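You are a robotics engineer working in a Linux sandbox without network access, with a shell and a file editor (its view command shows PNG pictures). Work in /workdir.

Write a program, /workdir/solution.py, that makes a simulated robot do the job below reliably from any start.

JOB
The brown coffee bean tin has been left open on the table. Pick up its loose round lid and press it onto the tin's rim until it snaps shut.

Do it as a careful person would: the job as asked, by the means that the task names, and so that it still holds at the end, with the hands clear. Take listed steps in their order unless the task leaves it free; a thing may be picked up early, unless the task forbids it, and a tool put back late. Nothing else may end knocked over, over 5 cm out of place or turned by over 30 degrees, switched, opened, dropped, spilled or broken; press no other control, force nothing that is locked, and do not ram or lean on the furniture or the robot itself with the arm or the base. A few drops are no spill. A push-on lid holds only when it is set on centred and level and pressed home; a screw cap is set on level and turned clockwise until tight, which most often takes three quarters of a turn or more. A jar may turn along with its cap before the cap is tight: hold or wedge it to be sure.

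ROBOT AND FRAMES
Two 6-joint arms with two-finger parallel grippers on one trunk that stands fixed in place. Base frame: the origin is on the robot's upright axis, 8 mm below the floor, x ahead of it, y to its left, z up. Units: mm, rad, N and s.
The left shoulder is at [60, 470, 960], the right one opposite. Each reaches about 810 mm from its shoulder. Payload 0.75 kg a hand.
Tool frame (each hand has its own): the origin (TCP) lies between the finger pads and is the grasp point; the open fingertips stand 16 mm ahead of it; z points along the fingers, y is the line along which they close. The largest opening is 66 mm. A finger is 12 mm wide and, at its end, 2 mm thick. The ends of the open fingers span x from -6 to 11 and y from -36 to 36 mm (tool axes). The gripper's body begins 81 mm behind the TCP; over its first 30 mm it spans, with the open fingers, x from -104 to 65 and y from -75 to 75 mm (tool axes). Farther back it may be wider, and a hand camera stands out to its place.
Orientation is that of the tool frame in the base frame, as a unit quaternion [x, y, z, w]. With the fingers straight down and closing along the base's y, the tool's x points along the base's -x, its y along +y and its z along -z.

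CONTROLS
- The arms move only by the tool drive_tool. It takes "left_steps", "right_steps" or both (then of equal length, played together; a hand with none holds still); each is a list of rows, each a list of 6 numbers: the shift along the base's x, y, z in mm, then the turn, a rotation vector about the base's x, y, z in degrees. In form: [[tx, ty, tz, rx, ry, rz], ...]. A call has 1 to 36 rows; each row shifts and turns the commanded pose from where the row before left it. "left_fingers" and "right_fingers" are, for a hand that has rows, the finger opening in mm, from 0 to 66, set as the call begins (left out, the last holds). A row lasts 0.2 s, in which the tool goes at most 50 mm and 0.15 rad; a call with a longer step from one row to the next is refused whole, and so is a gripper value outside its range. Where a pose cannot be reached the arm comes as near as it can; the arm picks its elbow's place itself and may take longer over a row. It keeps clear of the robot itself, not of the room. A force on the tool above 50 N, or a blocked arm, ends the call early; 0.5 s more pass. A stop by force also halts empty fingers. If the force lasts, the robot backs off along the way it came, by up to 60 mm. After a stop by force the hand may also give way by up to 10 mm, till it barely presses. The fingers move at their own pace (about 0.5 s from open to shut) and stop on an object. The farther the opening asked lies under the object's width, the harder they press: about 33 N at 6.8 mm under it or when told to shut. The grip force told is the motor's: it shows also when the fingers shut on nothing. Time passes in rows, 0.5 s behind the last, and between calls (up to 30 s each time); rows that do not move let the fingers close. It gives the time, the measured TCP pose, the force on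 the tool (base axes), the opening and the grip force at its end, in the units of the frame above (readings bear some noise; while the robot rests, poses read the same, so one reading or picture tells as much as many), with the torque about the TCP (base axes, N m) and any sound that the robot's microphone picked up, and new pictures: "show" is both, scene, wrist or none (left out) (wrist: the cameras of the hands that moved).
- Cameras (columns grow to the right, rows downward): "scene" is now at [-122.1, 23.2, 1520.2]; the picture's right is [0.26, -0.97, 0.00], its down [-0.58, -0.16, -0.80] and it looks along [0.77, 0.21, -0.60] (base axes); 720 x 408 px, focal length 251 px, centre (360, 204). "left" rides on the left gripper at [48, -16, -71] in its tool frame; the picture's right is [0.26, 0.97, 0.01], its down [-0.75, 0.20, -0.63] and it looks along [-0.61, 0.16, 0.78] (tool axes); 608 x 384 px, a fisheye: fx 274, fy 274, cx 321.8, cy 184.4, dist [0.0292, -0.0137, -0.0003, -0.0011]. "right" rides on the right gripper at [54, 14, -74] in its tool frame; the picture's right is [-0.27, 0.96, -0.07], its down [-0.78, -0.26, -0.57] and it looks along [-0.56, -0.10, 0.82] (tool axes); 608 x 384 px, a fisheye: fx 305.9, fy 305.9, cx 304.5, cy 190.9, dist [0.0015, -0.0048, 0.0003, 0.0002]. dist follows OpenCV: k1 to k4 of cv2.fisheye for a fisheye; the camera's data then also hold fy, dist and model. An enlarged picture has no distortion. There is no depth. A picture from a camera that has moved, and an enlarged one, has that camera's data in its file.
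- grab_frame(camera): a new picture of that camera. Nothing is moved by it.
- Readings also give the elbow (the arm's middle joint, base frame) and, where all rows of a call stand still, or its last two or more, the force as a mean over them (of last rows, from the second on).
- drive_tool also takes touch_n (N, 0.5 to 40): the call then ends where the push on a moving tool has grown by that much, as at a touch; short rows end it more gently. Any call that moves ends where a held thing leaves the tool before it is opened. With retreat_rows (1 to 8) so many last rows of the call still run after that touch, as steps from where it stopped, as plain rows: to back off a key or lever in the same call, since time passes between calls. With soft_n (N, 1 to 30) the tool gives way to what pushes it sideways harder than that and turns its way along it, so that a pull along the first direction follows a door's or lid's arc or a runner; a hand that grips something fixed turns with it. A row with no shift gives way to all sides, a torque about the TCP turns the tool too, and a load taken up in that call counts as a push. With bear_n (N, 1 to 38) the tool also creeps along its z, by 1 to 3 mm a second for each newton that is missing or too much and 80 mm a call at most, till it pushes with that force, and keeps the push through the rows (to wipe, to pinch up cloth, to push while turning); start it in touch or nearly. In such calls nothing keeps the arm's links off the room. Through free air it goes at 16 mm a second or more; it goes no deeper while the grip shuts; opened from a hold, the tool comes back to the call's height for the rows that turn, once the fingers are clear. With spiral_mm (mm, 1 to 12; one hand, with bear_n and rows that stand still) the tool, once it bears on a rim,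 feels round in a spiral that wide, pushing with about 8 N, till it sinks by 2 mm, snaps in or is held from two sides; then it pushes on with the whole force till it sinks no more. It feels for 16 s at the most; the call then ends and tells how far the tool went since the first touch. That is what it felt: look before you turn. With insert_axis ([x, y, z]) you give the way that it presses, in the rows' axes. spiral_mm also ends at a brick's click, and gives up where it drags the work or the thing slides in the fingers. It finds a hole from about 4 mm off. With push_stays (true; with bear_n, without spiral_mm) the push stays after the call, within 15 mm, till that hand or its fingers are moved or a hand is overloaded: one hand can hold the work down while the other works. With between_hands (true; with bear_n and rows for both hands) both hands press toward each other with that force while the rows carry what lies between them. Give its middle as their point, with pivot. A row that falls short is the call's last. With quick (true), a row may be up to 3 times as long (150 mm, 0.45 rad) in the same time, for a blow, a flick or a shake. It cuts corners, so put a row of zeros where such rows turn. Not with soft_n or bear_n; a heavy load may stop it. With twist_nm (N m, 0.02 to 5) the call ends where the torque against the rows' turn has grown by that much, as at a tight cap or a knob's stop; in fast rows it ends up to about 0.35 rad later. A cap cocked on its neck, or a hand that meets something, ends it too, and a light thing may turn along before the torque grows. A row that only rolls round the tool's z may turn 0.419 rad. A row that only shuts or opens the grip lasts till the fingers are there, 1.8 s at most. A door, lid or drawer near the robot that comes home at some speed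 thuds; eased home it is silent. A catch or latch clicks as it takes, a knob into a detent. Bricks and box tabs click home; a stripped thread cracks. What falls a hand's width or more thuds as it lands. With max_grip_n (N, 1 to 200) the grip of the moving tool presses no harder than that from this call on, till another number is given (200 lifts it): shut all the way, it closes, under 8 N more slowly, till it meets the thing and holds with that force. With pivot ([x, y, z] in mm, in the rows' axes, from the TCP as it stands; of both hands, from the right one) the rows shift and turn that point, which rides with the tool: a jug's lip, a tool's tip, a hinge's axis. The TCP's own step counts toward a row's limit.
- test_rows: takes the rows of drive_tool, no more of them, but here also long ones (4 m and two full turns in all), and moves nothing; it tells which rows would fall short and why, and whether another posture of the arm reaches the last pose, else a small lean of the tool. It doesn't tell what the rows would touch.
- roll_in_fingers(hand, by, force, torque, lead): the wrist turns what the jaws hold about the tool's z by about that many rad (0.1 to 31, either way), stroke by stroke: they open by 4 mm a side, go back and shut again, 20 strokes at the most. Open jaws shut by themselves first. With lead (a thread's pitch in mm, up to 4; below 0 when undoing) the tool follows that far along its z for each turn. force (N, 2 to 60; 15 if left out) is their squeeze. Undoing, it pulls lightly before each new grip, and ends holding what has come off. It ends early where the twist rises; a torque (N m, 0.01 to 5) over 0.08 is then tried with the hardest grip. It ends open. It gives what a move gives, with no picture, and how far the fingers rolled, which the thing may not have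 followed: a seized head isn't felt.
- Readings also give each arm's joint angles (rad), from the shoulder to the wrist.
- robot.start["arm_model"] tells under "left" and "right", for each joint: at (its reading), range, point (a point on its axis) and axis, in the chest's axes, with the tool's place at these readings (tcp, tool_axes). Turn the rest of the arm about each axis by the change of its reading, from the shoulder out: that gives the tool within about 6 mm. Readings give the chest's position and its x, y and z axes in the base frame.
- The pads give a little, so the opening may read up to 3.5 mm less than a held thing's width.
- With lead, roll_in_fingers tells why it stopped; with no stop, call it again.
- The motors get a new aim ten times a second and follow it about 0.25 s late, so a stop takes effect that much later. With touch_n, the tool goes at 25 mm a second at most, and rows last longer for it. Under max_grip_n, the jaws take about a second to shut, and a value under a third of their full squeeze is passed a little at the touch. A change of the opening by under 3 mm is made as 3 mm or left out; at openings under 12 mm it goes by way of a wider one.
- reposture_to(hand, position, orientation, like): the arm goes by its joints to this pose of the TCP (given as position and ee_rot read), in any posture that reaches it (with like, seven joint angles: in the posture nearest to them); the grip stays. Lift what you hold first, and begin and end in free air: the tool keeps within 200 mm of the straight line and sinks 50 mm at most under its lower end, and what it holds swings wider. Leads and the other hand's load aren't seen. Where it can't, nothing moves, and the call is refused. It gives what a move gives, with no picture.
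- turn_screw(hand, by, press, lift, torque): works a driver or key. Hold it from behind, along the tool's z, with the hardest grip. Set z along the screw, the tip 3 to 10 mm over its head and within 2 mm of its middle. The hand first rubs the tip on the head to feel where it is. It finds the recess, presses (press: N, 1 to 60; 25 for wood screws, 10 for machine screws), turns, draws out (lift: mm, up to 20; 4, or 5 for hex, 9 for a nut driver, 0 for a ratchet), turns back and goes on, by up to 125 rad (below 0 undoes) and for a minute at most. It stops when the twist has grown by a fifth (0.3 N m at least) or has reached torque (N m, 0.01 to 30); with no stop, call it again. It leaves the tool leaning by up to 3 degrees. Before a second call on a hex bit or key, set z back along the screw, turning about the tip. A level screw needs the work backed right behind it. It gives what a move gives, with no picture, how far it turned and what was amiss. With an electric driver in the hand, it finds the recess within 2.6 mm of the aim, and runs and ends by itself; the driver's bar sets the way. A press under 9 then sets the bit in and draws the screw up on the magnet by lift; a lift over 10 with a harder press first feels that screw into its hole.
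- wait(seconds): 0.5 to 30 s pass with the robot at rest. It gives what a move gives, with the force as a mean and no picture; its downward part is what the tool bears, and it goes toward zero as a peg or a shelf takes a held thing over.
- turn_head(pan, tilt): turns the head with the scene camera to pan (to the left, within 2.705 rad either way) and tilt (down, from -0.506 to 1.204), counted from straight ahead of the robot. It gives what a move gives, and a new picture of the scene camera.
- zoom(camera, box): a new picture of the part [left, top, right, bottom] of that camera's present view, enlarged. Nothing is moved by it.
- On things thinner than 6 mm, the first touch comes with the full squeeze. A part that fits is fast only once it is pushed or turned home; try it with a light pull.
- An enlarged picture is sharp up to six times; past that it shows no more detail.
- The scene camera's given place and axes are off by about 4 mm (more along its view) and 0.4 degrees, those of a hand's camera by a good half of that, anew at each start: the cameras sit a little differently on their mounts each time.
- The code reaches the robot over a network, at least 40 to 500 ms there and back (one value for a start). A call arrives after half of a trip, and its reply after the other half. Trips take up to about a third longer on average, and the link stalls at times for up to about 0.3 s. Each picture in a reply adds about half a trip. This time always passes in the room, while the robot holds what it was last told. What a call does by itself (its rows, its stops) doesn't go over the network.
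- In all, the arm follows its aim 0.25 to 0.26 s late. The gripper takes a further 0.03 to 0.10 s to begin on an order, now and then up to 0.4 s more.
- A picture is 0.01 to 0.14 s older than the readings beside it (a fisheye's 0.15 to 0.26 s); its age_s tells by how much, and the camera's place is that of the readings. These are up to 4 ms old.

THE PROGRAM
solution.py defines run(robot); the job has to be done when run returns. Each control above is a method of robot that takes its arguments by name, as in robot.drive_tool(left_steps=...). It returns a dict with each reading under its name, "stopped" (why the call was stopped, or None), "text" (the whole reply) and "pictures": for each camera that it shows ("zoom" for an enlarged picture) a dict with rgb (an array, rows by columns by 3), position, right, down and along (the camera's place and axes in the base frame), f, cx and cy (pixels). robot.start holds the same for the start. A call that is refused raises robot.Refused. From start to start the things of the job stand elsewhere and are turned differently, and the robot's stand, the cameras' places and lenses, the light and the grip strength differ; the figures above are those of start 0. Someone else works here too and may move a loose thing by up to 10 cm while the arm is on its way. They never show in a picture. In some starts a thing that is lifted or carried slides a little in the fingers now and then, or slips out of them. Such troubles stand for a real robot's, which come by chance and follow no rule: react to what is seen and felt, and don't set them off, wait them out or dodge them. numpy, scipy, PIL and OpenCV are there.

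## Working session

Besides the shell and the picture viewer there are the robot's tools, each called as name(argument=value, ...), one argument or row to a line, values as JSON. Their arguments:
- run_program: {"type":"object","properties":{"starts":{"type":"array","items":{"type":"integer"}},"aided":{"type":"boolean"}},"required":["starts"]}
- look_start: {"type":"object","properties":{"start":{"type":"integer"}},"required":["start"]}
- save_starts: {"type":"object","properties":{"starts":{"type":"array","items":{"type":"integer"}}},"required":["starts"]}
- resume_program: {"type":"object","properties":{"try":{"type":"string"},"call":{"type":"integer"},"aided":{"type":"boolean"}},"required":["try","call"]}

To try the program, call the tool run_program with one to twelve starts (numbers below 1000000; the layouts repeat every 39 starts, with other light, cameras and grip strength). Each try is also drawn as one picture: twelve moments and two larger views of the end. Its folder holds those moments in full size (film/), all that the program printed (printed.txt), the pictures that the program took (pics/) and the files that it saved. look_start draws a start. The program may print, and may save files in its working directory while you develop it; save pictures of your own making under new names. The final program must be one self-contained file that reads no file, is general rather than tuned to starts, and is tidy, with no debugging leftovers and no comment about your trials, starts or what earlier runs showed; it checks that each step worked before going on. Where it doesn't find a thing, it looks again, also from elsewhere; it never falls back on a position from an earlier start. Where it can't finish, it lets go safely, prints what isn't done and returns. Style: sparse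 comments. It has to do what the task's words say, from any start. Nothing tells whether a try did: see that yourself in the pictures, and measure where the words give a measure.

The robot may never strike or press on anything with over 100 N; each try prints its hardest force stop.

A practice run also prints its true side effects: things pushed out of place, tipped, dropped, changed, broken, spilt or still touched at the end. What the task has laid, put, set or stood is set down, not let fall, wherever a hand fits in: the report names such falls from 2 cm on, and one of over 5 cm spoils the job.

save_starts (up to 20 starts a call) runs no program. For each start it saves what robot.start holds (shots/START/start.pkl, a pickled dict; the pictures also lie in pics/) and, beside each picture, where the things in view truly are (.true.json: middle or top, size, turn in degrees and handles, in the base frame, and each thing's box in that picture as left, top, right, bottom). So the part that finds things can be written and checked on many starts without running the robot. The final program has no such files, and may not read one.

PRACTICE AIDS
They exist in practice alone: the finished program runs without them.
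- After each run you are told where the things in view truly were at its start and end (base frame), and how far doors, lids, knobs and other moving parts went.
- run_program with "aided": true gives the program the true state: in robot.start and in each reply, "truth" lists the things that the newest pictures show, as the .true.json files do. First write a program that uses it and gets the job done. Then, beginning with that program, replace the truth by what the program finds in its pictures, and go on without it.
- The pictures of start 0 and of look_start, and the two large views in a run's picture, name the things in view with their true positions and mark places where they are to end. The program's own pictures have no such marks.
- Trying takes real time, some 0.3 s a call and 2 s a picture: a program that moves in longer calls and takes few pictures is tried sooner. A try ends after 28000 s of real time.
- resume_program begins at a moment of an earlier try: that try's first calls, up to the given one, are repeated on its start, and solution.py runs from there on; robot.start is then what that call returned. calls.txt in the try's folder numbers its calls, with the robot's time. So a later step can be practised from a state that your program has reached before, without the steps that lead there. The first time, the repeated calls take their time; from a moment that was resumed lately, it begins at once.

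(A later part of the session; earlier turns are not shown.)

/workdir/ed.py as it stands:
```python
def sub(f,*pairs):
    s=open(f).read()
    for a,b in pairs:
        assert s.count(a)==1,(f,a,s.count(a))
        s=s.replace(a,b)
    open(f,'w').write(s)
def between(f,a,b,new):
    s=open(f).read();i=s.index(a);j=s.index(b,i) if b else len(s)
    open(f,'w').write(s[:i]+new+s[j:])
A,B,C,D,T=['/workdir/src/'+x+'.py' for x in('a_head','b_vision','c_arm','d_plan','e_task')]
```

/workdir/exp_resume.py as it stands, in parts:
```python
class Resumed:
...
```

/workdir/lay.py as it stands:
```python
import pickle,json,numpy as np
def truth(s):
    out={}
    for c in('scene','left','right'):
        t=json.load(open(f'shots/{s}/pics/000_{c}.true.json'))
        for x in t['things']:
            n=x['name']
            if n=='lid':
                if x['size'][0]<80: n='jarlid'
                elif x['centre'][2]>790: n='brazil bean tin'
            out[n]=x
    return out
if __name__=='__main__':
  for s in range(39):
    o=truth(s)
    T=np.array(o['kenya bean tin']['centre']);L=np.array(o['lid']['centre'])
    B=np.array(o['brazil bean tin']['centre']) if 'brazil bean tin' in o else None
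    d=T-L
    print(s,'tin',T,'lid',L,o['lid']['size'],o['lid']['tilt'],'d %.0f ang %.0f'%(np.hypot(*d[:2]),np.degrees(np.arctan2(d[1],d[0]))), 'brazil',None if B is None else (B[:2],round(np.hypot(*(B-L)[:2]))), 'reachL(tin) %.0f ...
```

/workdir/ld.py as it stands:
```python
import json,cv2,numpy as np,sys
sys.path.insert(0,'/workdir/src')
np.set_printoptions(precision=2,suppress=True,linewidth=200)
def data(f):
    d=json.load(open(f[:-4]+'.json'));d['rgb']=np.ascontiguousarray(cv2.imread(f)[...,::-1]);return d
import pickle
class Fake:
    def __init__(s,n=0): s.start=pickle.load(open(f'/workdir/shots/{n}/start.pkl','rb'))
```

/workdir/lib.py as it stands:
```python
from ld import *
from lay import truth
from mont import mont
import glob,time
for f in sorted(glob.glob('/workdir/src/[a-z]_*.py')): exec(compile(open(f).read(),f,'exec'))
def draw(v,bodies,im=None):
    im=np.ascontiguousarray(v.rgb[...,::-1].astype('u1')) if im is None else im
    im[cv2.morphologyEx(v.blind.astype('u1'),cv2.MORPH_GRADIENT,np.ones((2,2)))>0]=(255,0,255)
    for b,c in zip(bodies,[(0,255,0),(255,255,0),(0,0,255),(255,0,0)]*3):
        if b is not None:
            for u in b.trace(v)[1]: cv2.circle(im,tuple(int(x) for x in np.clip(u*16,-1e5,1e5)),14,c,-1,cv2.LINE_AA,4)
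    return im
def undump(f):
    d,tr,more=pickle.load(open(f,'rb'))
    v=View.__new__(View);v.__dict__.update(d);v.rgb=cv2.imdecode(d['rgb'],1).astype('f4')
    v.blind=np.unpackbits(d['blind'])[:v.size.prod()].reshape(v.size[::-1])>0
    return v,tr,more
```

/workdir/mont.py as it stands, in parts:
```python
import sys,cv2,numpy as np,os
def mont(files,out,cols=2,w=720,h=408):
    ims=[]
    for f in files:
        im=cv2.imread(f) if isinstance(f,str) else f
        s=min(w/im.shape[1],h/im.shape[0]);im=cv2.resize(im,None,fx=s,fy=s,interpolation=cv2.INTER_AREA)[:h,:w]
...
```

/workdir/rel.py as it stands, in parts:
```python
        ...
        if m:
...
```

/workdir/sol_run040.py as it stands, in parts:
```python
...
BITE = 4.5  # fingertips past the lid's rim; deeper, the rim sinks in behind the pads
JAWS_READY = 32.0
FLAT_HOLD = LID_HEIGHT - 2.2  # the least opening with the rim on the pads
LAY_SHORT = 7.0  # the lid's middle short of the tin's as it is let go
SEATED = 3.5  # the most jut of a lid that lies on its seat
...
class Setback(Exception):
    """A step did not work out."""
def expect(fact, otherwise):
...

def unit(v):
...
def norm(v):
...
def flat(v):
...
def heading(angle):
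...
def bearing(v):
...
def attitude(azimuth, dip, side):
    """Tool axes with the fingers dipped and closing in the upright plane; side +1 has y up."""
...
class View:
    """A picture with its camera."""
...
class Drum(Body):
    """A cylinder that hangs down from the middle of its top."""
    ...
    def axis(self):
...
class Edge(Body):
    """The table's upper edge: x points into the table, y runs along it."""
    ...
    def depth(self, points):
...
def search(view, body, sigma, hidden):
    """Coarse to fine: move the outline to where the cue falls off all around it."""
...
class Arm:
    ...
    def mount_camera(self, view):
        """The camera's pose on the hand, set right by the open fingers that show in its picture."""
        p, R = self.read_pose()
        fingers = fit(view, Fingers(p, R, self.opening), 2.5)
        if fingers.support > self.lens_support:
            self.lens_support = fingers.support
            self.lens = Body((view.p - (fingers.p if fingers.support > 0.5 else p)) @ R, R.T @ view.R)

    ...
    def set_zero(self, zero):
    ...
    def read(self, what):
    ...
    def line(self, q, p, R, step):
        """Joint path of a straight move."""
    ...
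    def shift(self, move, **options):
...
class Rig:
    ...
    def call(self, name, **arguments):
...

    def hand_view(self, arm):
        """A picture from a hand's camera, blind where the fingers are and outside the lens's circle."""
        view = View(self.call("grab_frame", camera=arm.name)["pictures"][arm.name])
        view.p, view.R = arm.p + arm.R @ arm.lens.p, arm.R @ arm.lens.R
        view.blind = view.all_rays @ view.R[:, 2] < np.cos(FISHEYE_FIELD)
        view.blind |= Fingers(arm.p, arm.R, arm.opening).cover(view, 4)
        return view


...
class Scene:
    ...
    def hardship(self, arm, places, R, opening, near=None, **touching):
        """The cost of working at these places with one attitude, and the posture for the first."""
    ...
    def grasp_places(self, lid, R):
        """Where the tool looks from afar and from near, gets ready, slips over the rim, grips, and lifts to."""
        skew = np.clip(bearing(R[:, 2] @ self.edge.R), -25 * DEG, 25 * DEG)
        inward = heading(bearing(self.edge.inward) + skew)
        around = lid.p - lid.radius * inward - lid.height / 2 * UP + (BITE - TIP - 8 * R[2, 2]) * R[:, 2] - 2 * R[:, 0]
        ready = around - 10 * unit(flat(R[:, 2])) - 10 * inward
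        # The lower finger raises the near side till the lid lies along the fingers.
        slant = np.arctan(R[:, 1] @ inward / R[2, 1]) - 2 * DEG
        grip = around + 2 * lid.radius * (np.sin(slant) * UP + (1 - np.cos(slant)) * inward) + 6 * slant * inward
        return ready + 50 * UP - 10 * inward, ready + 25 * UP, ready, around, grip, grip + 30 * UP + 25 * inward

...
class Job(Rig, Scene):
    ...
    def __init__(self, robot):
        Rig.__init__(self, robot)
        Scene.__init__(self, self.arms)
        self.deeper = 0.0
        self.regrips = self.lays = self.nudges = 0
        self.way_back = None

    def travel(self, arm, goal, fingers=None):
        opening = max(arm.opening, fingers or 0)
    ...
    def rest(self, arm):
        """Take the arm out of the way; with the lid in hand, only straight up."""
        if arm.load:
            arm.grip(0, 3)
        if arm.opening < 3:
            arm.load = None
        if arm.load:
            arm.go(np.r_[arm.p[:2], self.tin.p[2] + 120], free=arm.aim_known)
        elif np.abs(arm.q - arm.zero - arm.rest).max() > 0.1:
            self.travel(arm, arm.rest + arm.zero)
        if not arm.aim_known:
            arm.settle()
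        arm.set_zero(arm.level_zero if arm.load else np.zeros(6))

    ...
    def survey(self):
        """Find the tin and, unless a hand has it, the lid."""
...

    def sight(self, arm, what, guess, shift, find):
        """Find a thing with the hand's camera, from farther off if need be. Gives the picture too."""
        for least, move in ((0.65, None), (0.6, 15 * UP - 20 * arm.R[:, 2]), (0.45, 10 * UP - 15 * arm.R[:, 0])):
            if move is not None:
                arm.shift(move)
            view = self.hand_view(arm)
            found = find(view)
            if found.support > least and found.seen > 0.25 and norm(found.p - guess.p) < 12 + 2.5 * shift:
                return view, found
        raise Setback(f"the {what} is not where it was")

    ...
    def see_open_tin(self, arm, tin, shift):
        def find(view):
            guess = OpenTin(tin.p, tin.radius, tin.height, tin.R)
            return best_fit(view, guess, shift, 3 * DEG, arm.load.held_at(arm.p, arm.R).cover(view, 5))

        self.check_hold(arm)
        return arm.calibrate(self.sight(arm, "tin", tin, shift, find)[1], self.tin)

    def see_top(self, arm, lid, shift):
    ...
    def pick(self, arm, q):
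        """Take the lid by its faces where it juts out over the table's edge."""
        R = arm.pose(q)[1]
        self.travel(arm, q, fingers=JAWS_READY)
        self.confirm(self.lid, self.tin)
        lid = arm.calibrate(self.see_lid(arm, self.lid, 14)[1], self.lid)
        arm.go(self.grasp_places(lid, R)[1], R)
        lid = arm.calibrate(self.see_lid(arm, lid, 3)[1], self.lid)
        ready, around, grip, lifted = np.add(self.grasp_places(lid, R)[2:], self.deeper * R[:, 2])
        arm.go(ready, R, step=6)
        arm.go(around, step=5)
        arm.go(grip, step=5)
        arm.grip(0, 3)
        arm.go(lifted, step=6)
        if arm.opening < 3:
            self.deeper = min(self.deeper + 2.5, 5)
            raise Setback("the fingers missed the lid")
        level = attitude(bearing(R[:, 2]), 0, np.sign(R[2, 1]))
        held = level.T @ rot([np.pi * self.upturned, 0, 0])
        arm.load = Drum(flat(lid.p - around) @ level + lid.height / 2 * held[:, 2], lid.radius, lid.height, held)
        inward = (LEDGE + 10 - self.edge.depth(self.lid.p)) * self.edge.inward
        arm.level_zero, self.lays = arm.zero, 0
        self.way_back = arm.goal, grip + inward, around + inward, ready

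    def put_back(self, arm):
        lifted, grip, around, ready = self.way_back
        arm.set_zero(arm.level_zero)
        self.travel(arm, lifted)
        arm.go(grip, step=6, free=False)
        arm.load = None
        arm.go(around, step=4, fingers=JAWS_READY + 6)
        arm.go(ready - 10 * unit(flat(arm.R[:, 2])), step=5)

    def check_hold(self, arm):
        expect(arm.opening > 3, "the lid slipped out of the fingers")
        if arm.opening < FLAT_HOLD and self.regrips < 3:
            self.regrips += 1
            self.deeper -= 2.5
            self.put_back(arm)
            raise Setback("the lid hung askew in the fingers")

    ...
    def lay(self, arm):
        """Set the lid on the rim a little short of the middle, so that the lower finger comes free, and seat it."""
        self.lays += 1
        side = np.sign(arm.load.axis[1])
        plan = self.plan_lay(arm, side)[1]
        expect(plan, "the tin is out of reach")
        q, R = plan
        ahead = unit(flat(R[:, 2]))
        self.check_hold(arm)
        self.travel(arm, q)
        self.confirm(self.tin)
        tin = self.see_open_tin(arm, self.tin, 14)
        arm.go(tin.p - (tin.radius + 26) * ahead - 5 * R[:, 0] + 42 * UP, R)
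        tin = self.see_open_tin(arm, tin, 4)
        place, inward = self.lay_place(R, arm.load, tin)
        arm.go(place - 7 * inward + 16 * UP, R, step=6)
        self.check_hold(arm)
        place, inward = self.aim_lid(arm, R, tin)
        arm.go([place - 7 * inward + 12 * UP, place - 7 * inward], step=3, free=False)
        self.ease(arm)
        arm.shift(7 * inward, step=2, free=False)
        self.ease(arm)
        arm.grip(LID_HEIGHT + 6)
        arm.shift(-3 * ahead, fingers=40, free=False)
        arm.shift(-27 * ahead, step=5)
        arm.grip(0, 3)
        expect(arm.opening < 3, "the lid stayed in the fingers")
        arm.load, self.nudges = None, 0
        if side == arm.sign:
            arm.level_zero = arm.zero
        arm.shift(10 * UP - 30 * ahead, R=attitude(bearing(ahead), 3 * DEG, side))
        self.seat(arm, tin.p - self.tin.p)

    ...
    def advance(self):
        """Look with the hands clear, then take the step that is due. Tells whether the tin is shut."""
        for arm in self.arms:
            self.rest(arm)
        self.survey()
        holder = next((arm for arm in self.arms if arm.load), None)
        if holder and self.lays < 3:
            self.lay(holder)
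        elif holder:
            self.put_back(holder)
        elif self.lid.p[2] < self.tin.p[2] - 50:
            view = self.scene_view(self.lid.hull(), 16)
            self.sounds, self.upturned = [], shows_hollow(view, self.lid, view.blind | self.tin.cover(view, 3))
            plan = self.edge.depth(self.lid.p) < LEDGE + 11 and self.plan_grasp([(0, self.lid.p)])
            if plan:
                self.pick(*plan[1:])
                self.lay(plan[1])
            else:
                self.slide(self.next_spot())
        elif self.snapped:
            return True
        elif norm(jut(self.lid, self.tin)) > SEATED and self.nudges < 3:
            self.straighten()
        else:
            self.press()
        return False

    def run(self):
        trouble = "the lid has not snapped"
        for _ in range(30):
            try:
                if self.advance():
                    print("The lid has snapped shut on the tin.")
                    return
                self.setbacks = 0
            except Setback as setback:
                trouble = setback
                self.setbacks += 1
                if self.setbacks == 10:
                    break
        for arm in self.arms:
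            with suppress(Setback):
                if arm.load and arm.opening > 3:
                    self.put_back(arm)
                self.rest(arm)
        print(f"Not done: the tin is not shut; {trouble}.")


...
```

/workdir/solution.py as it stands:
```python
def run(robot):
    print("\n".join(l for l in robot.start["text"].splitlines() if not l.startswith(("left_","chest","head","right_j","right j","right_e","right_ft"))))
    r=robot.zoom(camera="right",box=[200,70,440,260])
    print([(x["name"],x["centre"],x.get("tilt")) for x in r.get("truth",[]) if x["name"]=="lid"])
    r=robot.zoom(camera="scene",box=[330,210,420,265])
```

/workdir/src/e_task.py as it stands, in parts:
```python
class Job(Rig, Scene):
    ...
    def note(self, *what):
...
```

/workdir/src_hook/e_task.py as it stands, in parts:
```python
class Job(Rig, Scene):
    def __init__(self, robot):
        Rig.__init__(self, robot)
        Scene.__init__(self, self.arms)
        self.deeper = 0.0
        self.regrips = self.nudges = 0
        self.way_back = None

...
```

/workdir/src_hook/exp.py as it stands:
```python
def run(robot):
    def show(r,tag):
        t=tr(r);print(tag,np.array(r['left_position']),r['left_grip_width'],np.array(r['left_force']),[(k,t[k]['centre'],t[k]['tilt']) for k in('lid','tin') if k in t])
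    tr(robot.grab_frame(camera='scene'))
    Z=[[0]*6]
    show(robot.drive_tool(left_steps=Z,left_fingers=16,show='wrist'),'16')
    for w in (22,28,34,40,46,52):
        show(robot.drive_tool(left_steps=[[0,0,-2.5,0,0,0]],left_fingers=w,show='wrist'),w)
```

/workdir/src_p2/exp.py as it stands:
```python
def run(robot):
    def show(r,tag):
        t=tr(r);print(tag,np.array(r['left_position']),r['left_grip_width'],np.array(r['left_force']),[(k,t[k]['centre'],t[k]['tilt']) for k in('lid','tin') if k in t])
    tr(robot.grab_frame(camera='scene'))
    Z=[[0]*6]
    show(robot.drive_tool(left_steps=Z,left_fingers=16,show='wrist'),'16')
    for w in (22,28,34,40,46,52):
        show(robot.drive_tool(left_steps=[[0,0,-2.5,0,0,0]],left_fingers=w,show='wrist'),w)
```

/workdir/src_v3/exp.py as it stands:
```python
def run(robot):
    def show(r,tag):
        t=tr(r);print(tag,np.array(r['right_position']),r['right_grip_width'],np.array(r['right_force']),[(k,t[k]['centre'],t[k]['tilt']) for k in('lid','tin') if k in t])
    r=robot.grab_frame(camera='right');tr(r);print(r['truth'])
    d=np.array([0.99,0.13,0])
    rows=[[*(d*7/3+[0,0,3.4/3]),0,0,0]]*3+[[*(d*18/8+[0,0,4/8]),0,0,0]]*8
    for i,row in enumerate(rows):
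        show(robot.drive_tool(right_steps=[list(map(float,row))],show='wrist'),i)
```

resume_program(
  try="041_start3026",
  call=33,
  aided=true,
)

```text
start 3026: the program ran to its end; ended at 78 s after 2 calls; force stops 0; side effects: the hand isn't clear of kenya tin/cap; picture: runs/055_start3026/film.png
truly, at the start (base frame, mm): kenya bean tin middle [568.0, -130.0, 774.0], turned 9.0 degrees; lid middle [485.0, -25.0, 722.0], turned -102.0 degrees; lid middle [642.0, 271.0, 830.0], turned -144.0 degrees; brazil bean tin middle [642.0, 271.0, 774.0], turned -144.0 degrees
truly, at the end (base frame, mm): kenya bean tin middle [568.0, -130.0, 774.0], turned 9.0 degrees; lid middle [435.0, -17.0, 722.0], turned -104.0 degrees; brazil bean tin middle [642.0, 271.0, 774.0], turned -144.0 degrees; lid middle [642.0, 271.0, 830.0], turned -144.0 degrees
time_s: 76.2
right_position: [397.2, -52.7, 751.0]
right_force: [3.6, 6.9, -13.9]
right_grip_width: 32.0
right_grip_force: 0.1
[('lid', [435.0, -17.0, 722.0], 0), ('lid', [642.0, 271.0, 830.0], 0)]
```

resume_program(
  try="041_start3026",
  call=47,
  aided=true,
)

```text
start 3026: the program ran to its end; ended at 112 s after 2 calls; force stops 0; side effects: the hand isn't clear of kenya tin/cap; picture: runs/056_start3026/film.png
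truly, at the start (base frame, mm): kenya bean tin middle [568.0, -130.0, 774.0], turned 9.0 degrees; lid middle [485.0, -25.0, 722.0], turned -102.0 degrees; lid middle [642.0, 271.0, 830.0], turned -144.0 degrees; brazil bean tin middle [642.0, 271.0, 774.0], turned -144.0 degrees
truly, at the end (base frame, mm): kenya bean tin middle [568.0, -130.0, 774.0], turned 9.0 degrees; lid middle [445.0, -11.0, 722.0], turned -105.0 degrees; brazil bean tin middle [642.0, 271.0, 774.0], turned -144.0 degrees; lid middle [642.0, 271.0, 830.0], turned -144.0 degrees
time_s: 110.4
right_position: [405.8, -43.5, 752.0]
right_force: [4.7, 7.7, -14.2]
right_grip_width: 32.0
right_grip_force: 0.1
[('lid', [445.0, -11.0, 722.0], 0), ('lid', [642.0, 271.0, 830.0], 0)]
```

resume_program(
  try="049_start3009",
  call=33,
  aided=true,
)

```text
start 3009: the program ran to its end; ended at 65 s after 2 calls; force stops 0; side effects: the hand isn't clear of kenya tin/cap; picture: runs/057_start3009/film.png
truly, at the start (base frame, mm): kenya bean tin middle [567.0, -196.0, 780.0], turned -19.0 degrees; lid middle [444.0, 11.0, 728.0], turned -104.0 degrees; lid middle [628.0, 220.0, 835.0], turned -124.0 degrees; table wiping cloth middle [563.0, -499.0, 723.0], its own corners [[435.0, -405.0, 723.0], [467.0, -621.0, 723.0], [685.0, -590.0, 723.0], [653.0, -374.0, 723.0]], 100% lying open; brazil bean tin middle [628.0, 220.0, 780.0], turned -124.0 degrees
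truly, at the end (base frame, mm): kenya bean tin middle [567.0, -196.0, 780.0], turned -19.0 degrees; lid middle [406.0, 16.0, 728.0], turned -106.0 degrees; brazil bean tin middle [628.0, 220.0, 780.0], turned -124.0 degrees; lid middle [628.0, 220.0, 835.0], turned -124.0 degrees
time_s: 65.0
right_position: [363.9, -11.8, 754.9]
right_force: [4.9, 7.6, -14.0]
right_grip_width: 32.0
right_grip_force: 0.1
[('lid', [406.0, 16.0, 728.0], 0), ('lid', [628.0, 220.0, 835.0], 0)]
```

```bash
cd /workdir && cp sol_run040.py solution.py; python3 mont.py 4 400 $(for d in runs/05[567]_*; do ls $d/pics/*.png | tail -2; done); python3 - <<'E'
import glob,re
for f in sorted(glob.glob('/workdir/runs/0[234]*/log.txt')):
    n=int(f.split('/')[3][:3])
    if n not in(29,31,35,39,49): continue
    for l in open(f):
        if ' near ' in l: dip,skew=l.split('| ')[1].split()[:2]
        if ' lifted ' in l and float(dip)>14: print(f.split('/')[3][9:],dip[:2],skew[:3],re.search(r' w([\d.]+)',l)[1],re.search(r'lid\[.*?\]/(\d+)',l)[1],end=' ; ')
E
```

```text
10 16 36. 11.3 14 ; 11 24 48. 11.3 19 ; 2 24 54. 11.2 19 ; 3 24 54. 11.0 20 ; 4 24 54. 10.7 22 ; 5 24 60. 10.9 22 ; 14 20 30. 11.3 17 ; 17 16 42. 10.5 18 ; 18 16 42. 10.9 15 ; 19 20 48. 11.3 19 ; 23 20 48. 10.8 24 ; 24 16 36. 11.0 16 ; 25 16 24. 10.8 15 ; 26 16 18. 11.2 12 ; 19 20 48. 11.3 18 ; 24 16 36. 11.0 16 ; 27 20 48. 11.1 23 ; 28 20 48. 11.0 20 ; 30 20 42. 10.7 25 ; 31 16 30. 11.1 13 ; 32 20 48. 11.1 18 ; 33 20 48. 11.2 16 ; 34 16 30. 10.8 15 ; 35 16 24. 10.9 14 ; 2003 16 30. 11.1 15 ; 2006 20 42. 11.4 16 ; 2007 20 48. 11.2 19 ; 2008 20 48. 11.3 18 ; 2010 16 24. 11.2 14 ; 2012 24 48. 11.2 22 ; 3009 24 60. 0.0 0 ; 3009 24 60. 10.8 23 ; 3026 24 54. 11.3 18 ; 3030 20 42. 11.1 16 ; 
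```

View /workdir/pics/v.png

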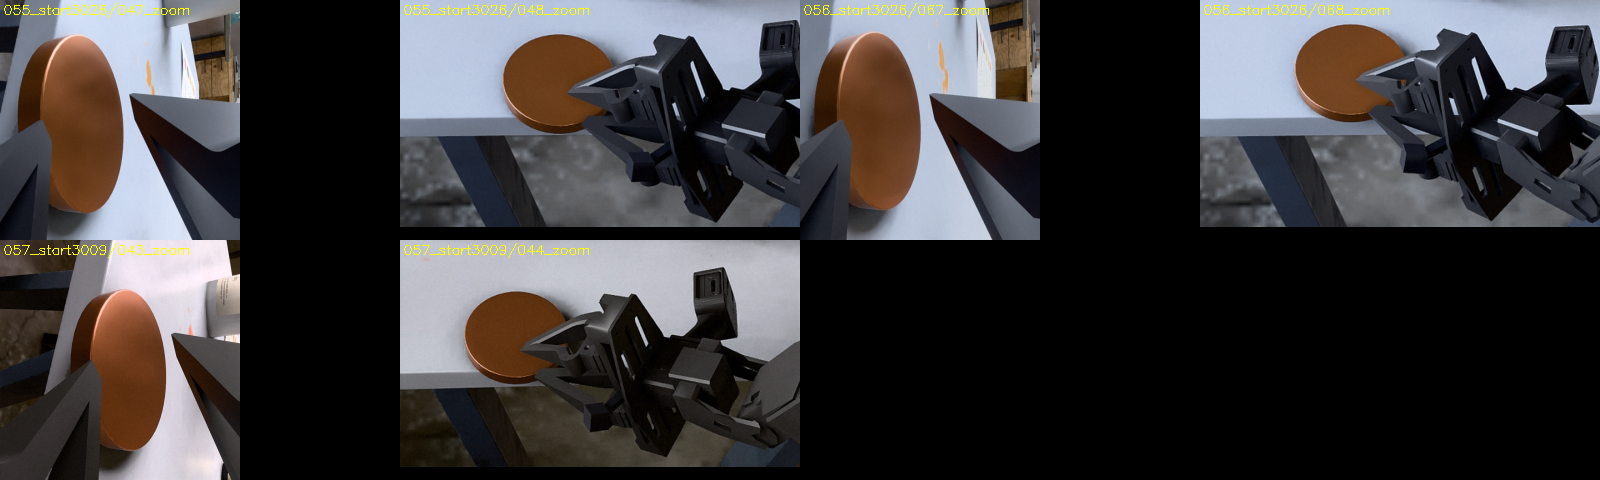

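```bash
cd /workdir && cat > probe.py <<'E'
import numpy as np
MODE=0
def show(robot,r):
    z=robot.zoom(camera="right",box=[200,70,440,260])
    print(r["right_position"],r["right_grip_width"],r["right_force"],[(x["centre"],x.get("tilt")) for x in z.get("truth",[]) if x["name"]=="lid"][:1])
def run(robot):
    show(robot,robot.start)
    v=np.array([7.9,4.2,38,0,0,0])
    if MODE==0:
        for k in range(5): show(robot,robot.drive_tool(right_steps=[(v/10).tolist()]*2))
    else:
        show(robot,robot.drive_tool(right_steps=[[0]*6]*2,right_fingers=0))
        show(robot,robot.drive_tool(right_steps=[(v/8).tolist()]*8))
        show(robot,robot.drive_tool(right_steps=[(v/8).tolist()]*8))
E
cp probe.py solution.py
```

```text
(no output)
```

resume_program(
  try="049_start3009",
  call=32,
  aided=true,
)

```text
start 3009: the program ran to its end; ended at 69 s after 11 calls; force stops 0; side effects: the hand isn't clear of kenya tin/cap; picture: runs/058_start3009/film.png
truly, at the start (base frame, mm): kenya bean tin middle [567.0, -196.0, 780.0], turned -19.0 degrees; lid middle [444.0, 11.0, 728.0], turned -104.0 degrees; lid middle [628.0, 220.0, 835.0], turned -124.0 degrees; table wiping cloth middle [563.0, -499.0, 723.0], its own corners [[435.0, -405.0, 723.0], [467.0, -621.0, 723.0], [685.0, -590.0, 723.0], [653.0, -374.0, 723.0]], 100% lying open; brazil bean tin middle [628.0, 220.0, 780.0], turned -124.0 degrees
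truly, at the end (base frame, mm): kenya bean tin middle [567.0, -196.0, 780.0], turned -19.0 degrees; lid middle [403.0, 15.0, 728.0], turned -105.0 degrees; brazil bean tin middle [628.0, 220.0, 780.0], turned -124.0 degrees; lid middle [628.0, 220.0, 835.0], turned -124.0 degrees
[356.8, -16.4, 721.8] 32.0 [-4.9, -7.4, 7.0] [([403.0, 15.0, 728.0], 0)]
[355.1, -17.2, 718.8] 32.2 [-0.7, 0.9, -5.4] [([400.0, 14.0, 736.0], 17)]
[357.0, -17.4, 721.1] 32.0 [2.6, 4.9, -12.6] [([403.0, 15.0, 731.0], 5)]
[359.4, -16.0, 728.9] 32.0 [3.4, 6.5, -13.9] [([403.0, 15.0, 728.0], 0)]
[361.0, -15.2, 736.8] 32.0 [4.9, 7.2, -13.4] [([403.0, 15.0, 728.0], 0)]
[361.9, -14.2, 744.3] 32.0 [3.9, 7.1, -13.6] [([403.0, 15.0, 728.0], 0)]
```

```bash
cd /workdir && sed 's/MODE=0$/MODE=1/' probe.py > solution.py
```

```text
(no output)
```

resume_program(
  try="049_start3009",
  call=32,
  aided=true,
)

```text
start 3009: the program ran to its end; ended at 69 s after 7 calls; force stops 0; side effects: kenya tin/cap on the floor; picture: runs/059_start3009/film.png
truly, at the start (base frame, mm): kenya bean tin middle [567.0, -196.0, 780.0], turned -19.0 degrees; lid middle [444.0, 11.0, 728.0], turned -104.0 degrees; lid middle [628.0, 220.0, 835.0], turned -124.0 degrees; table wiping cloth middle [563.0, -499.0, 723.0], its own corners [[435.0, -405.0, 723.0], [467.0, -621.0, 723.0], [685.0, -590.0, 723.0], [653.0, -374.0, 723.0]], 100% lying open; brazil bean tin middle [628.0, 220.0, 780.0], turned -124.0 degrees
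truly, at the end (base frame, mm): kenya bean tin middle [567.0, -196.0, 780.0], turned -19.0 degrees; brazil bean tin middle [628.0, 220.0, 780.0], turned -124.0 degrees; lid middle [628.0, 220.0, 835.0], turned -124.0 degrees
[356.8, -16.4, 721.8] 32.0 [-4.9, -7.4, 7.0] [([403.0, 15.0, 728.0], 0)]
[356.6, -16.2, 721.8] 0.0 [-5.4, -6.7, 8.5] [([368.0, 17.0, 724.0], 90)]
[363.0, -14.3, 743.7] 0.0 [4.7, 7.6, -14.9] [([628.0, 220.0, 835.0], 0)]
[370.4, -10.1, 783.3] 0.0 [5.0, 8.1, -12.8] [([628.0, 220.0, 835.0], 0)]
```

resume_program(
  try="041_start3026",
  call=32,
  aided=true,
)

```text
start 3026: the program ran to its end; ended at 83 s after 7 calls; force stops 0; side effects: none; picture: runs/060_start3026/film.png
truly, at the start (base frame, mm): kenya bean tin middle [568.0, -130.0, 774.0], turned 9.0 degrees; lid middle [485.0, -25.0, 722.0], turned -102.0 degrees; lid middle [642.0, 271.0, 830.0], turned -144.0 degrees; brazil bean tin middle [642.0, 271.0, 774.0], turned -144.0 degrees
truly, at the end (base frame, mm): kenya bean tin middle [568.0, -130.0, 774.0], turned 9.0 degrees; brazil bean tin middle [642.0, 271.0, 774.0], turned -144.0 degrees; lid middle [642.0, 271.0, 830.0], turned -144.0 degrees
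[390.8, -55.6, 720.9] 32.0 [-6.8, -5.9, 9.5] [([432.0, -19.0, 722.0], 0)]
[390.1, -55.4, 720.0] 0.0 [-7.7, -6.1, 8.3] [([642.0, 271.0, 830.0], 0)]
[395.9, -54.5, 740.3] 0.0 [4.7, 7.9, -14.0] [([642.0, 271.0, 830.0], 0)]
[404.3, -49.2, 779.3] 0.0 [5.3, 8.9, -14.1] [([642.0, 271.0, 830.0], 0)]
```

resume_program(
  try="041_start3026",
  call=46,
  aided=true,
)

```text
start 3026: the program ran to its end; ended at 117 s after 7 calls; force stops 0; side effects: kenya tin/cap is still touched; picture: runs/061_start3026/film.png
truly, at the start (base frame, mm): kenya bean tin middle [568.0, -130.0, 774.0], turned 9.0 degrees; lid middle [485.0, -25.0, 722.0], turned -102.0 degrees; lid middle [642.0, 271.0, 830.0], turned -144.0 degrees; brazil bean tin middle [642.0, 271.0, 774.0], turned -144.0 degrees
truly, at the end (base frame, mm): kenya bean tin middle [568.0, -130.0, 774.0], turned 9.0 degrees; lid middle [456.0, -10.0, 770.0], turned -105.0 degrees; brazil bean tin middle [642.0, 271.0, 774.0], turned -144.0 degrees; lid middle [642.0, 271.0, 830.0], turned -144.0 degrees
[400.4, -48.4, 718.9] 32.0 [-6.8, -6.5, 9.6] [([444.0, -12.0, 722.0], 0)]
[403.0, -44.7, 725.9] 13.1 [-8.3, -5.6, 12.4] [([443.0, -11.0, 724.0], 3)]
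[405.8, -47.7, 738.3] 13.1 [4.8, 8.3, -14.0] [([447.0, -15.0, 734.0], 2)]
[413.9, -41.7, 774.9] 13.1 [5.1, 6.5, -13.6] [([456.0, -10.0, 770.0], 3)]
```

```bash
cd /workdir && cp sol_run040.py solution.py; python3 mont.py 5 320 $(ls runs/058_*/pics/*.png | tail -6) $(ls runs/059_*/pics/*.png | tail -4)
```

```text
(no output)
```

View /workdir/pics/v.png

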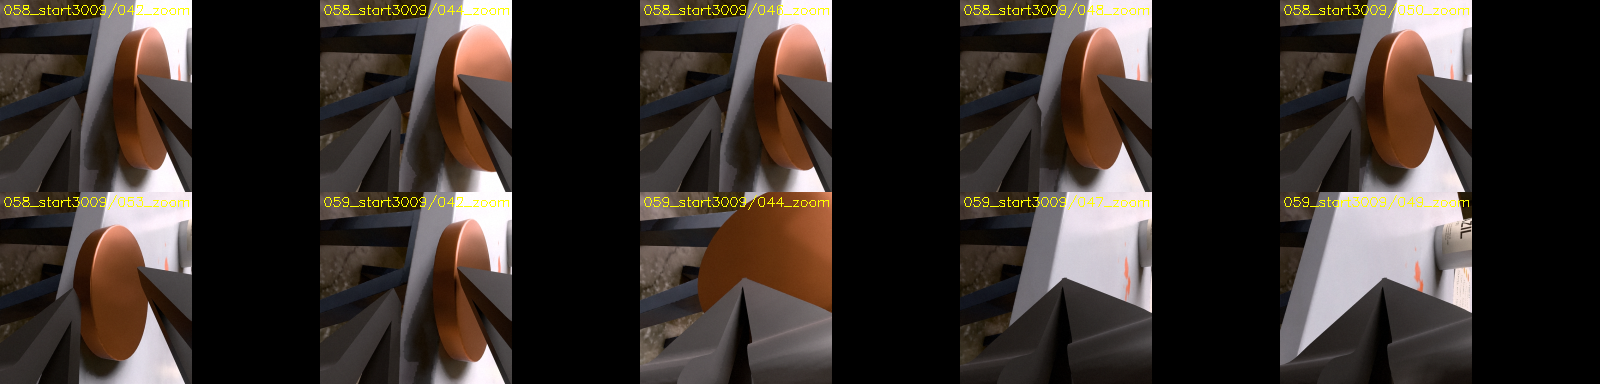

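```bash
cd /workdir && cat > solution.py <<'E'
def run(robot):
    print(robot.start["right_grip_width"],robot.start["right_grip_force"])
    robot.grab_frame(camera="right")
    robot.zoom(camera="scene",box=[330,140,480,250])
    r=robot.drive_tool(right_steps=[[0]*6]*3,right_fingers=0)
    print(r["right_grip_width"],r["right_grip_force"])
E
```

```text
(no output)
```

resume_program(
  try="049_start3040",
  call=57,
  aided=true,
)

```text
start 3040: the program ran to its end; ended at 120 s after 3 calls; force stops 0; side effects: kenya tin/cap is still touched; kenya tin/cap does not stay where it was left; picture: runs/062_start3040/film.png
truly, at the start (base frame, mm): kenya bean tin middle [509.0, -73.0, 775.0], turned 29.0 degrees; lid middle [416.0, 222.0, 831.0], turned 11.0 degrees; brazil bean tin middle [416.0, 222.0, 775.0], turned 11.0 degrees; lid middle [425.0, 14.0, 723.0], turned 18.0 degrees
truly, at the end (base frame, mm): kenya bean tin middle [519.0, -99.0, 776.0], turned 44.0 degrees; lid middle [467.0, -99.0, 877.0], turned -48.0 degrees; lid middle [416.0, 222.0, 831.0], turned 11.0 degrees; brazil bean tin middle [416.0, 222.0, 775.0], turned 11.0 degrees; cutlery tub middle [762.0, 126.0, 756.0], turned -90.0 degrees; fork middle [774.0, 125.0, 724.0], turned -90.0 degrees; menu sheet middle [549.0, 541.0, 718.0], its own corners [[382.0, 471.0, 718.0], [560.0, 360.0, 718.0], [717.0, 612.0, 718.0], [539.0, 723.0, 718.0]], 100% lying open
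3.0 32.9
3.0 33.2
```

```bash
cd /workdir && cp sol_run040.py solution.py; Q=runs/042_start3029/pics; python3 mont.py 4 400 $(ls runs/062_*/pics/*.png | tail -2) $Q/045_zoom.png $Q/049_right.png $Q/051_zoom.png $Q/064_zoom.png $Q/077_zoom.png $Q/086_zoom.png; sed -n 38,64p runs/042_start3029/calls.txt | tr '\n' ';'
```

```text
38 72.1 s drive_tool;39 72.2 s grab_frame;40 74.9 s drive_tool;41 75.0 s zoom;42 76.7 s drive_tool;43 79.9 s drive_tool;44 80.0 s zoom;45 80.2 s zoom;46 83.3 s drive_tool;47 83.4 s zoom;48 83.7 s grab_frame;49 86.6 s drive_tool;50 86.7 s grab_frame;51 89.3 s drive_tool;52 89.4 s zoom;53 93.0 s drive_tool;54 95.0 s drive_tool;55 96.3 s drive_tool;56 97.5 s drive_tool;57 99.7 s drive_tool;58 101.1 s drive_tool;59 102.4 s drive_tool;60 105.8 s drive_tool;61 105.9 s zoom;62 106.1 s zoom;63 111.7 s drive_tool;64 111.8 s zoom;
```

View /workdir/pics/v.png

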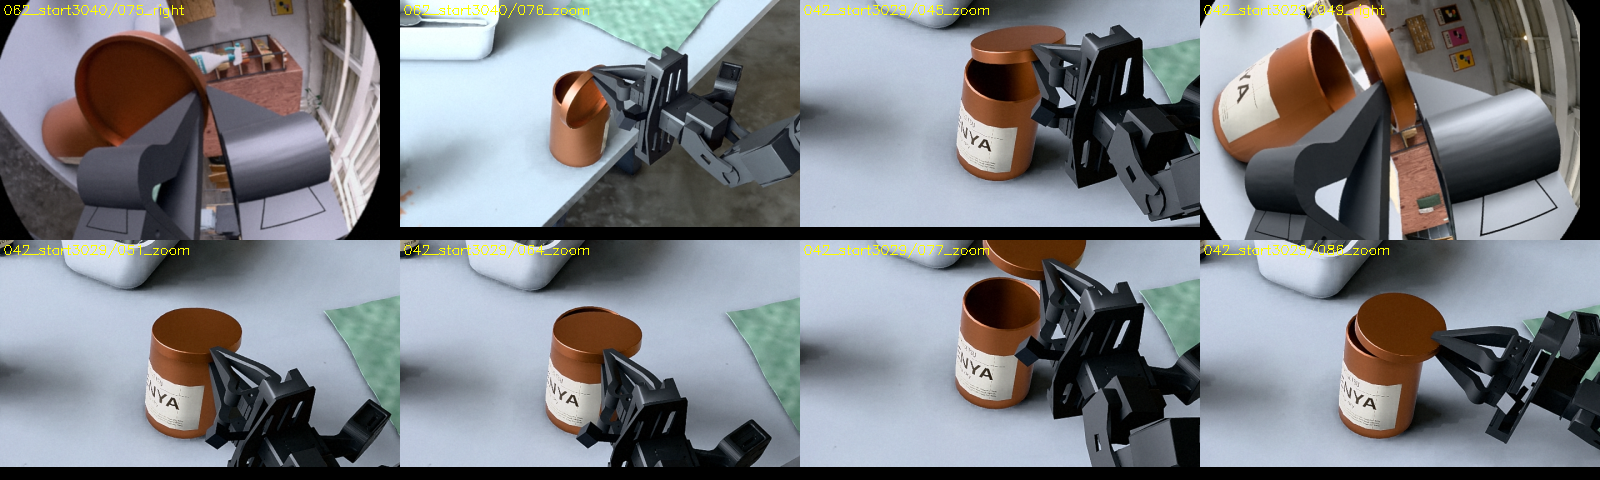

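```bash
cd /workdir && cp -r src src_v5 && python3 - <<'E'
from ed import *
sub(A,("JAWS_READY = 32.0\n","JAWS_OPEN, JAWS_READY, JAWS_EMPTY = 66.0, 32.0, 1.5\n"))
sub(C,("fingers.p if fingers.support > 0.5 else p","fingers.p if fingers.support > 0.75 else p"),
('''    def hand_view(self, arm):
        """A picture from a hand's camera, blind where the fingers are and outside the lens's circle."""
        view = View(self.call("grab_frame", camera=arm.name)["pictures"][arm.name])
''','''    def hand_picture(self, arm):
        return View(self.call("grab_frame", camera=arm.name)["pictures"][arm.name])

    def hand_view(self, arm):
        """A picture from a hand's camera, blind where the fingers are and outside the lens's circle."""
        view = self.hand_picture(arm)
'''))
between(D,"        around = lid.p - lid.radius * inward","        return ready + 50 * UP","""        rim = lid.p - lid.radius * inward - lid.height / 2 * UP + (BITE - TIP - 8 * R[2, 2]) * R[:, 2] - 2 * R[:, 0]
        # The lower finger raises the near side till the lid lies along the fingers.
        slant = np.arctan(R[:, 1] @ inward / R[2, 1]) - 2 * DEG
        rise = 2 * lid.radius * (np.sin(slant) * UP + (1 - np.cos(slant)) * inward) + 6 * slant * inward
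        around, grip = rim + 0.15 * rise, rim + rise
        ready = around - 10 * unit(flat(R[:, 2])) - 10 * inward
""")
sub(T,
("        self.way_back = None\n","        self.way_back = None\n        self.unchecked = list(self.arms)\n"),
('''with the lid in hand, only straight up."""''','''with the lid in hand, only straight up, till the head sees under it."""'''),
("""        if arm.opening < 3:
            arm.load = None
""","""        if arm.opening < JAWS_EMPTY:
            arm.load = None
"""),
("self.tin.p[2] + 120], free","self.tin.p[2] + (180 if self.setbacks < 2 else 260)], free"),
("""    def sight(self, arm""",'''    def check_camera(self, arm):
        """Where the fingers did not stand out in the hand's picture, look again with the table behind them."""
        edge = self.edge
        R = np.column_stack([-edge.inward, edge.along, -UP])
        for share in (0.5, 0.3, 0.7):
            place = self.tin.p + share * flat(arm.shoulder - self.tin.p) + 90 * UP
            q = self.hardship(arm, [place - edge.depth(place) * edge.inward], R, JAWS_OPEN)[1]
            if arm.lens_support < 0.9 and q is not None:
                self.note("lens", arm, arm.lens_support, arm.lens.p)
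                self.travel(arm, q, fingers=JAWS_OPEN)
                arm.mount_camera(self.hand_picture(arm))
                self.note("lens", arm, arm.lens_support, arm.lens.p)
        self.rest(arm)

    def sight(self, arm'''),
("""        arm.go(grip, step=5)
        arm.grip(0, 3)
        arm.go(lifted, step=6)
        self.note("lifted", arm)
        if arm.opening < 3:
            self.deeper = min(self.deeper + 2.5, 5)
            raise Setback("the fingers missed the lid")
""","""        arm.go(grip, step=5)
        self.note("raised", arm)
        if norm(arm.p - grip) > 7:
            self.deeper = max(self.deeper - 4, -8)
            arm.go(arm.p + ready - around, step=5, free=False)
            raise Setback("the fingers caught on the table")
        arm.grip(0, 3)
        if arm.opening < JAWS_EMPTY:
            self.deeper = min(self.deeper + 1.5, 4.5)
            arm.go(lifted, step=6)
            raise Setback("the fingers missed the lid")
"""),
("""        self.way_back = arm.goal, grip + inward, around + inward, ready
""","""        self.way_back = arm.line(arm.q, lifted, R, 6)[-1], grip + inward, around + inward, ready
        arm.go(lifted, step=6)
        self.note("lifted", arm)
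"""),
('expect(arm.opening > 3, "the lid slipped','expect(arm.opening > JAWS_EMPTY, "the lid slipped'),
('expect(arm.opening < 3, "the lid stayed','expect(arm.opening < JAWS_EMPTY, "the lid stayed'),
("if arm.load and arm.opening > 3:","if arm.load and arm.opening > JAWS_EMPTY:"),
("""        self.survey()
        holder = next((arm for arm in self.arms if arm.load), None)
        if holder and self.lays < 3:
            self.lay(holder)
        elif holder:
            self.put_back(holder)
""","""        holder = next((arm for arm in self.arms if arm.load), None)
        if holder and self.setbacks > 3:
            self.put_back(holder)
            return False
        self.survey()
        while self.unchecked:
            self.check_camera(self.unchecked.pop())
        if holder:
            self.lay(holder)
"""),
("self.regrips = self.lays = self.nudges = 0","self.regrips = self.nudges = 0"),
("arm.level_zero, self.lays = arm.zero, 0","arm.level_zero, self.setbacks = arm.zero, 0"),
("        self.lays += 1\n",""))
E
grep -n "opening [<>]" src/*.py | grep -v dbg; cat exp_resume.py; cat > t13.py <<'E'
from lib import *
import re
for n in range(39):
    f=sorted(glob.glob(f'runs/0[23]*_start{n}/head0*.pkl'))
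    f=[x for x in f if x.split('/')[1]==f[-1].split('/')[1]]
    for x in f:
        more=pickle.load(open(x,'rb'))[2]
        if more[0] and more[2]: break
    else: print(n,'none');continue
    j=Job(Fake(n));j.tin=Drum(more[0][0],42,116);edge=j.edge=Edge(*more[2])
    R = np.column_stack([-edge.inward, edge.along, -UP]);o=''
    for arm in j.arms:
        for share in (0.5,0.3,0.7):
            place = j.tin.p + share * flat(arm.shoulder - j.tin.p) + 90 * UP
            o+='.' if j.hardship(arm, [place - edge.depth(place) * edge.inward], R, 66)[1] is None else 'y'
        o+=' '
    print(n,o,end='| ')
E
python3 t13.py
```

```text
src/e_task.py:22:        if arm.opening < JAWS_EMPTY:
src/e_task.py:241:        if arm.opening < JAWS_EMPTY:
src/e_task.py:264:        expect(arm.opening > JAWS_EMPTY, "the lid slipped out of the fingers")
src/e_task.py:265:        if arm.opening < FLAT_HOLD and self.regrips < 3:
src/e_task.py:332:        expect(arm.opening < JAWS_EMPTY, "the lid stayed in the fingers")
src/e_task.py:452:                if arm.load and arm.opening > JAWS_EMPTY:
class Resumed:
    def __init__(s,robot):
        s.r=robot;s.start=dict(robot.start)
        s.start['pictures']={c:robot.grab_frame(camera=c)['pictures'][c] for c in('left','right')}
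    def __getattr__(s,n): return getattr(s.r,n)
def run(robot):
    j=Job(Resumed(robot))
    j.tin=Drum([449.9,-207.5,829.7],TIN_RADIUS,TIN_HEIGHT)
    for i in range(9):
        try:
            if j.advance(): print('done');return
        except Setback as s: j.note('SETBACK',None,s)
0 y.y yyy | 1 y.y yyy | 2 y.y yyy | 3 y.y yyy | 4 yyy yyy | 5 yyy yyy | 6 y.y yyy | 7 y.y yyy | 8 y.y yyy | 9 y.y yyy | 10 y.y yyy | 11 y.y yyy | 12 yyy yyy | 13 y.y yyy | 14 y.y yyy | 15 yyy yyy | 16 y.y y.y | 17 y.y yyy | 18 yyy yyy | 19 y.y yyy | 20 y.y y.y | 21 y.y yyy | 22 yyy ... | 23 yyy yyy | 24 y.y yyy | 25 y.y yyy | 26 y.y yyy | 27 y.y yyy | 28 yyy yyy | 29 yyy yyy | 30 y.y yyy | 31 y.y yyy | 32 y.y yyy | 33 yyy yyy | 34 y.y yyy | 35 yyy yyy | 36 yyy yyy | 37 yyy yyy | 38 yyy yyy | 
```

```bash
cd /workdir && python3 - <<'E'
from ed import *
sub(A,("LAY_SHORT =","SKIRT_HOLD = 6.0  # the most opening with the lid swung round and pinched by its skirt\nLAY_SHORT ="))
sub(T,("[place - edge.depth(place) * edge.inward]","[place - (edge.depth(place) + 45) * edge.inward]"),
("""        arm.set_zero(arm.level_zero)
        self.travel(arm, lifted)
""","""        if arm.opening < SKIRT_HOLD:
            return self.lay_on_back(arm, around + 70 * self.edge.inward)
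        arm.set_zero(arm.level_zero)
        self.travel(arm, lifted)
"""),
("""    def check_hold(self, arm):
""",'''    def lay_on_back(self, arm, middle):
        """Set down a lid that hangs by its skirt; with the fingers pointing down it lies upside down."""
        arm.load = Drum([0, -arm.sign * LID_RADIUS, TIP + LID_HEIGHT / 2], LID_RADIUS, LID_HEIGHT)
        for dip, skew in product(np.array([85, 70, 55, 40]) * DEG, (0, 0.7, -0.7)):
            ahead = heading(bearing(middle - arm.shoulder) + skew)
            R = attitude(bearing(ahead), dip, arm.sign)
            p = middle + LID_RADIUS * (ahead + 2 * np.cos(dip) * UP) - TIP * R[:, 2]
            q = self.hardship(arm, [p + 60 * UP, p], R, 16, table=False)[1]
            if q is not None:
                break
        expect(q is not None, "there is no room to set the lid down")
        self.travel(arm, q)
        arm.go(p, step=5, free=False)
        arm.load = None
        arm.grip(16, 3)
        arm.shift(-40 * R[:, 2], step=5)

    def check_hold(self, arm):
'''),
("if arm.opening < FLAT_HOLD and self.regrips < 3:","if arm.opening < (FLAT_HOLD if self.regrips < 3 else SKIRT_HOLD):"),
("""        side = np.sign(arm.load.axis[1])
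""","""        self.check_hold(arm)
        side = np.sign(arm.load.axis[1])
"""),
("""        self.check_hold(arm)
        self.travel(arm, q)
""","""        self.travel(arm, q)
"""))
E
sed -i 's/place - edge.depth(place) \* edge.inward/place - (edge.depth(place)+45) * edge.inward/' t13.py; python3 t13.py
python3 - <<'E'
import pickle,glob
f=sorted(glob.glob('/workdir/runs/049_start3040/head05*.pkl'))[-1]
m=pickle.load(open(f,'rb'))[2]
open('/workdir/src/exp.py','w').write(open('/workdir/exp_resume.py').read().split('def run')[0]+f'''
def run(robot):
    j=Job(Resumed(robot));a=j.arms[1]
    j.tin=Drum({m[0][0].tolist()},TIN_RADIUS,TIN_HEIGHT);j.edge=Edge({m[2][0].tolist()},np.array({m[2][1].tolist()}))
    a.load=Drum([0,6,55],LID_RADIUS,LID_HEIGHT,rot([-np.pi/2,0,0]))
    j.way_back=(None,None,np.array([378,-75,717.]),None)
    j.unchecked=[]
    for i in range(12):
        try:
            if i==1: j.unchecked=list(j.arms)
            if j.advance(): print('done');return
        except Setback as s: j.note('SETBACK',None,s)
''')
E
sh mk.sh exp
```

```text
0 yyy yyy | 1 y.y yyy | 2 y.y yyy | 3 y.y yyy | 4 yyy yyy | 5 yyy yyy | 6 yyy yyy | 7 y.y yyy | 8 y.y yyy | 9 y.y yyy | 10 y.y yyy | 11 y.y yyy | 12 yyy yyy | 13 y.y yyy | 14 yyy yyy | 15 yyy yyy | 16 y.y yyy | 17 y.y yyy | 18 yyy yyy | 19 y.y yyy | 20 y.y yyy | 21 y.y yyy | 22 yyy yyy | 23 yyy yyy | 24 yyy yyy | 25 yyy yyy | 26 y.y yyy | 27 y.y yyy | 28 yyy yyy | 29 yyy yyy | 30 yyy yyy | 31 y.y yyy | 32 y.y yyy | 33 yyy yyy | 34 yyy yyy | 35 yyy yyy | 36 yyy yyy | 37 yyy yyy | 38 yyy yyy | 
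```

resume_program(
  try="049_start3040",
  call=57,
  aided=true,
)

```text
start 3040: the program crashed; ended at 126 s after 9 calls; force stops 0; side effects: kenya tin/cap is still touched; picture: runs/063_start3040/film.png
truly, at the start (base frame, mm): kenya bean tin middle [509.0, -73.0, 775.0], turned 29.0 degrees; lid middle [416.0, 222.0, 831.0], turned 11.0 degrees; brazil bean tin middle [416.0, 222.0, 775.0], turned 11.0 degrees; lid middle [425.0, 14.0, 723.0], turned 18.0 degrees
truly, at the end (base frame, mm): kenya bean tin middle [508.0, -73.0, 775.0], turned 29.0 degrees; lid middle [478.0, -94.0, 959.0], turned -26.0 degrees; lid middle [416.0, 222.0, 831.0], turned 11.0 degrees; brazil bean tin middle [416.0, 222.0, 775.0], turned 11.0 degrees; menu sheet middle [549.0, 541.0, 718.0], its own corners [[382.0, 471.0, 718.0], [560.0, 360.0, 718.0], [717.0, 612.0, 718.0], [539.0, 723.0, 718.0]], 100% lying open
Traceback (most recent call last):
  File "solution.py", line 1550, in run
    if j.advance(): print('done');return
       ~~~~~~~~~^^
  File "solution.py", line 1399, in advance
    self.lay(holder)
    ~~~~~~~~^^^^^^^^
  File "solution.py", line 1290, in lay
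    self.check_hold(arm)
    ~~~~~~~~~~~~~~~^^^^^
  File "solution.py", line 1253, in check_hold
    self.put_back(arm)
    ~~~~~~~~~~~~~^^^^^
  File "solution.py", line 1224, in put_back
    self.travel(arm, lifted)
    ~~~~~~~~~~~^^^^^^^^^^^^^
  File "solution.py", line 981, in travel
    arm.follow(self.route(arm, goal, opening), fingers=fingers, free=arm.aim_known)
               ~~~~~~~~~~^^^^^^^^^^^^^^^^^^^^
  File "solution.py", line 964, in route
    ways = [out + back + [goal] for out, back in product(escapes(start), escapes(goal))]
                                                                         ~~~~~~~^^^^^^
  File "solution.py", line 948, in escapes
    p, R = arm.pose(q)
           ~~~~~~~~^^^
  File "solution.py", line 634, in pose
    _, wrist, R = self.chain(q)
                  ~~~~~~~~~~^^^
  File "solution.py", line 627, in chain
    lift = q[1] + self.crank
           ~^^^
TypeError: 'NoneType' object is not subscriptable
```

```bash
cd /workdir && python3 rel.py 063 'SETBACK|pressed|straighten|droop|shove|lifted|raised|after|open|pushed|lens|survey' | head -40 | cut -c1-190
```

```text
== 3040
#7 survey 0.00 [511.7 -79.8 826.7] 0.97 None None [420.1 216.9 829.7] || d[-30 -21 184]/68 t[508 -73]/0
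#7 droop r err[-0.8 -0.8 -10.1] w6.9 |  || d[-30 -21 184]/68 t[508 -73]/0
```

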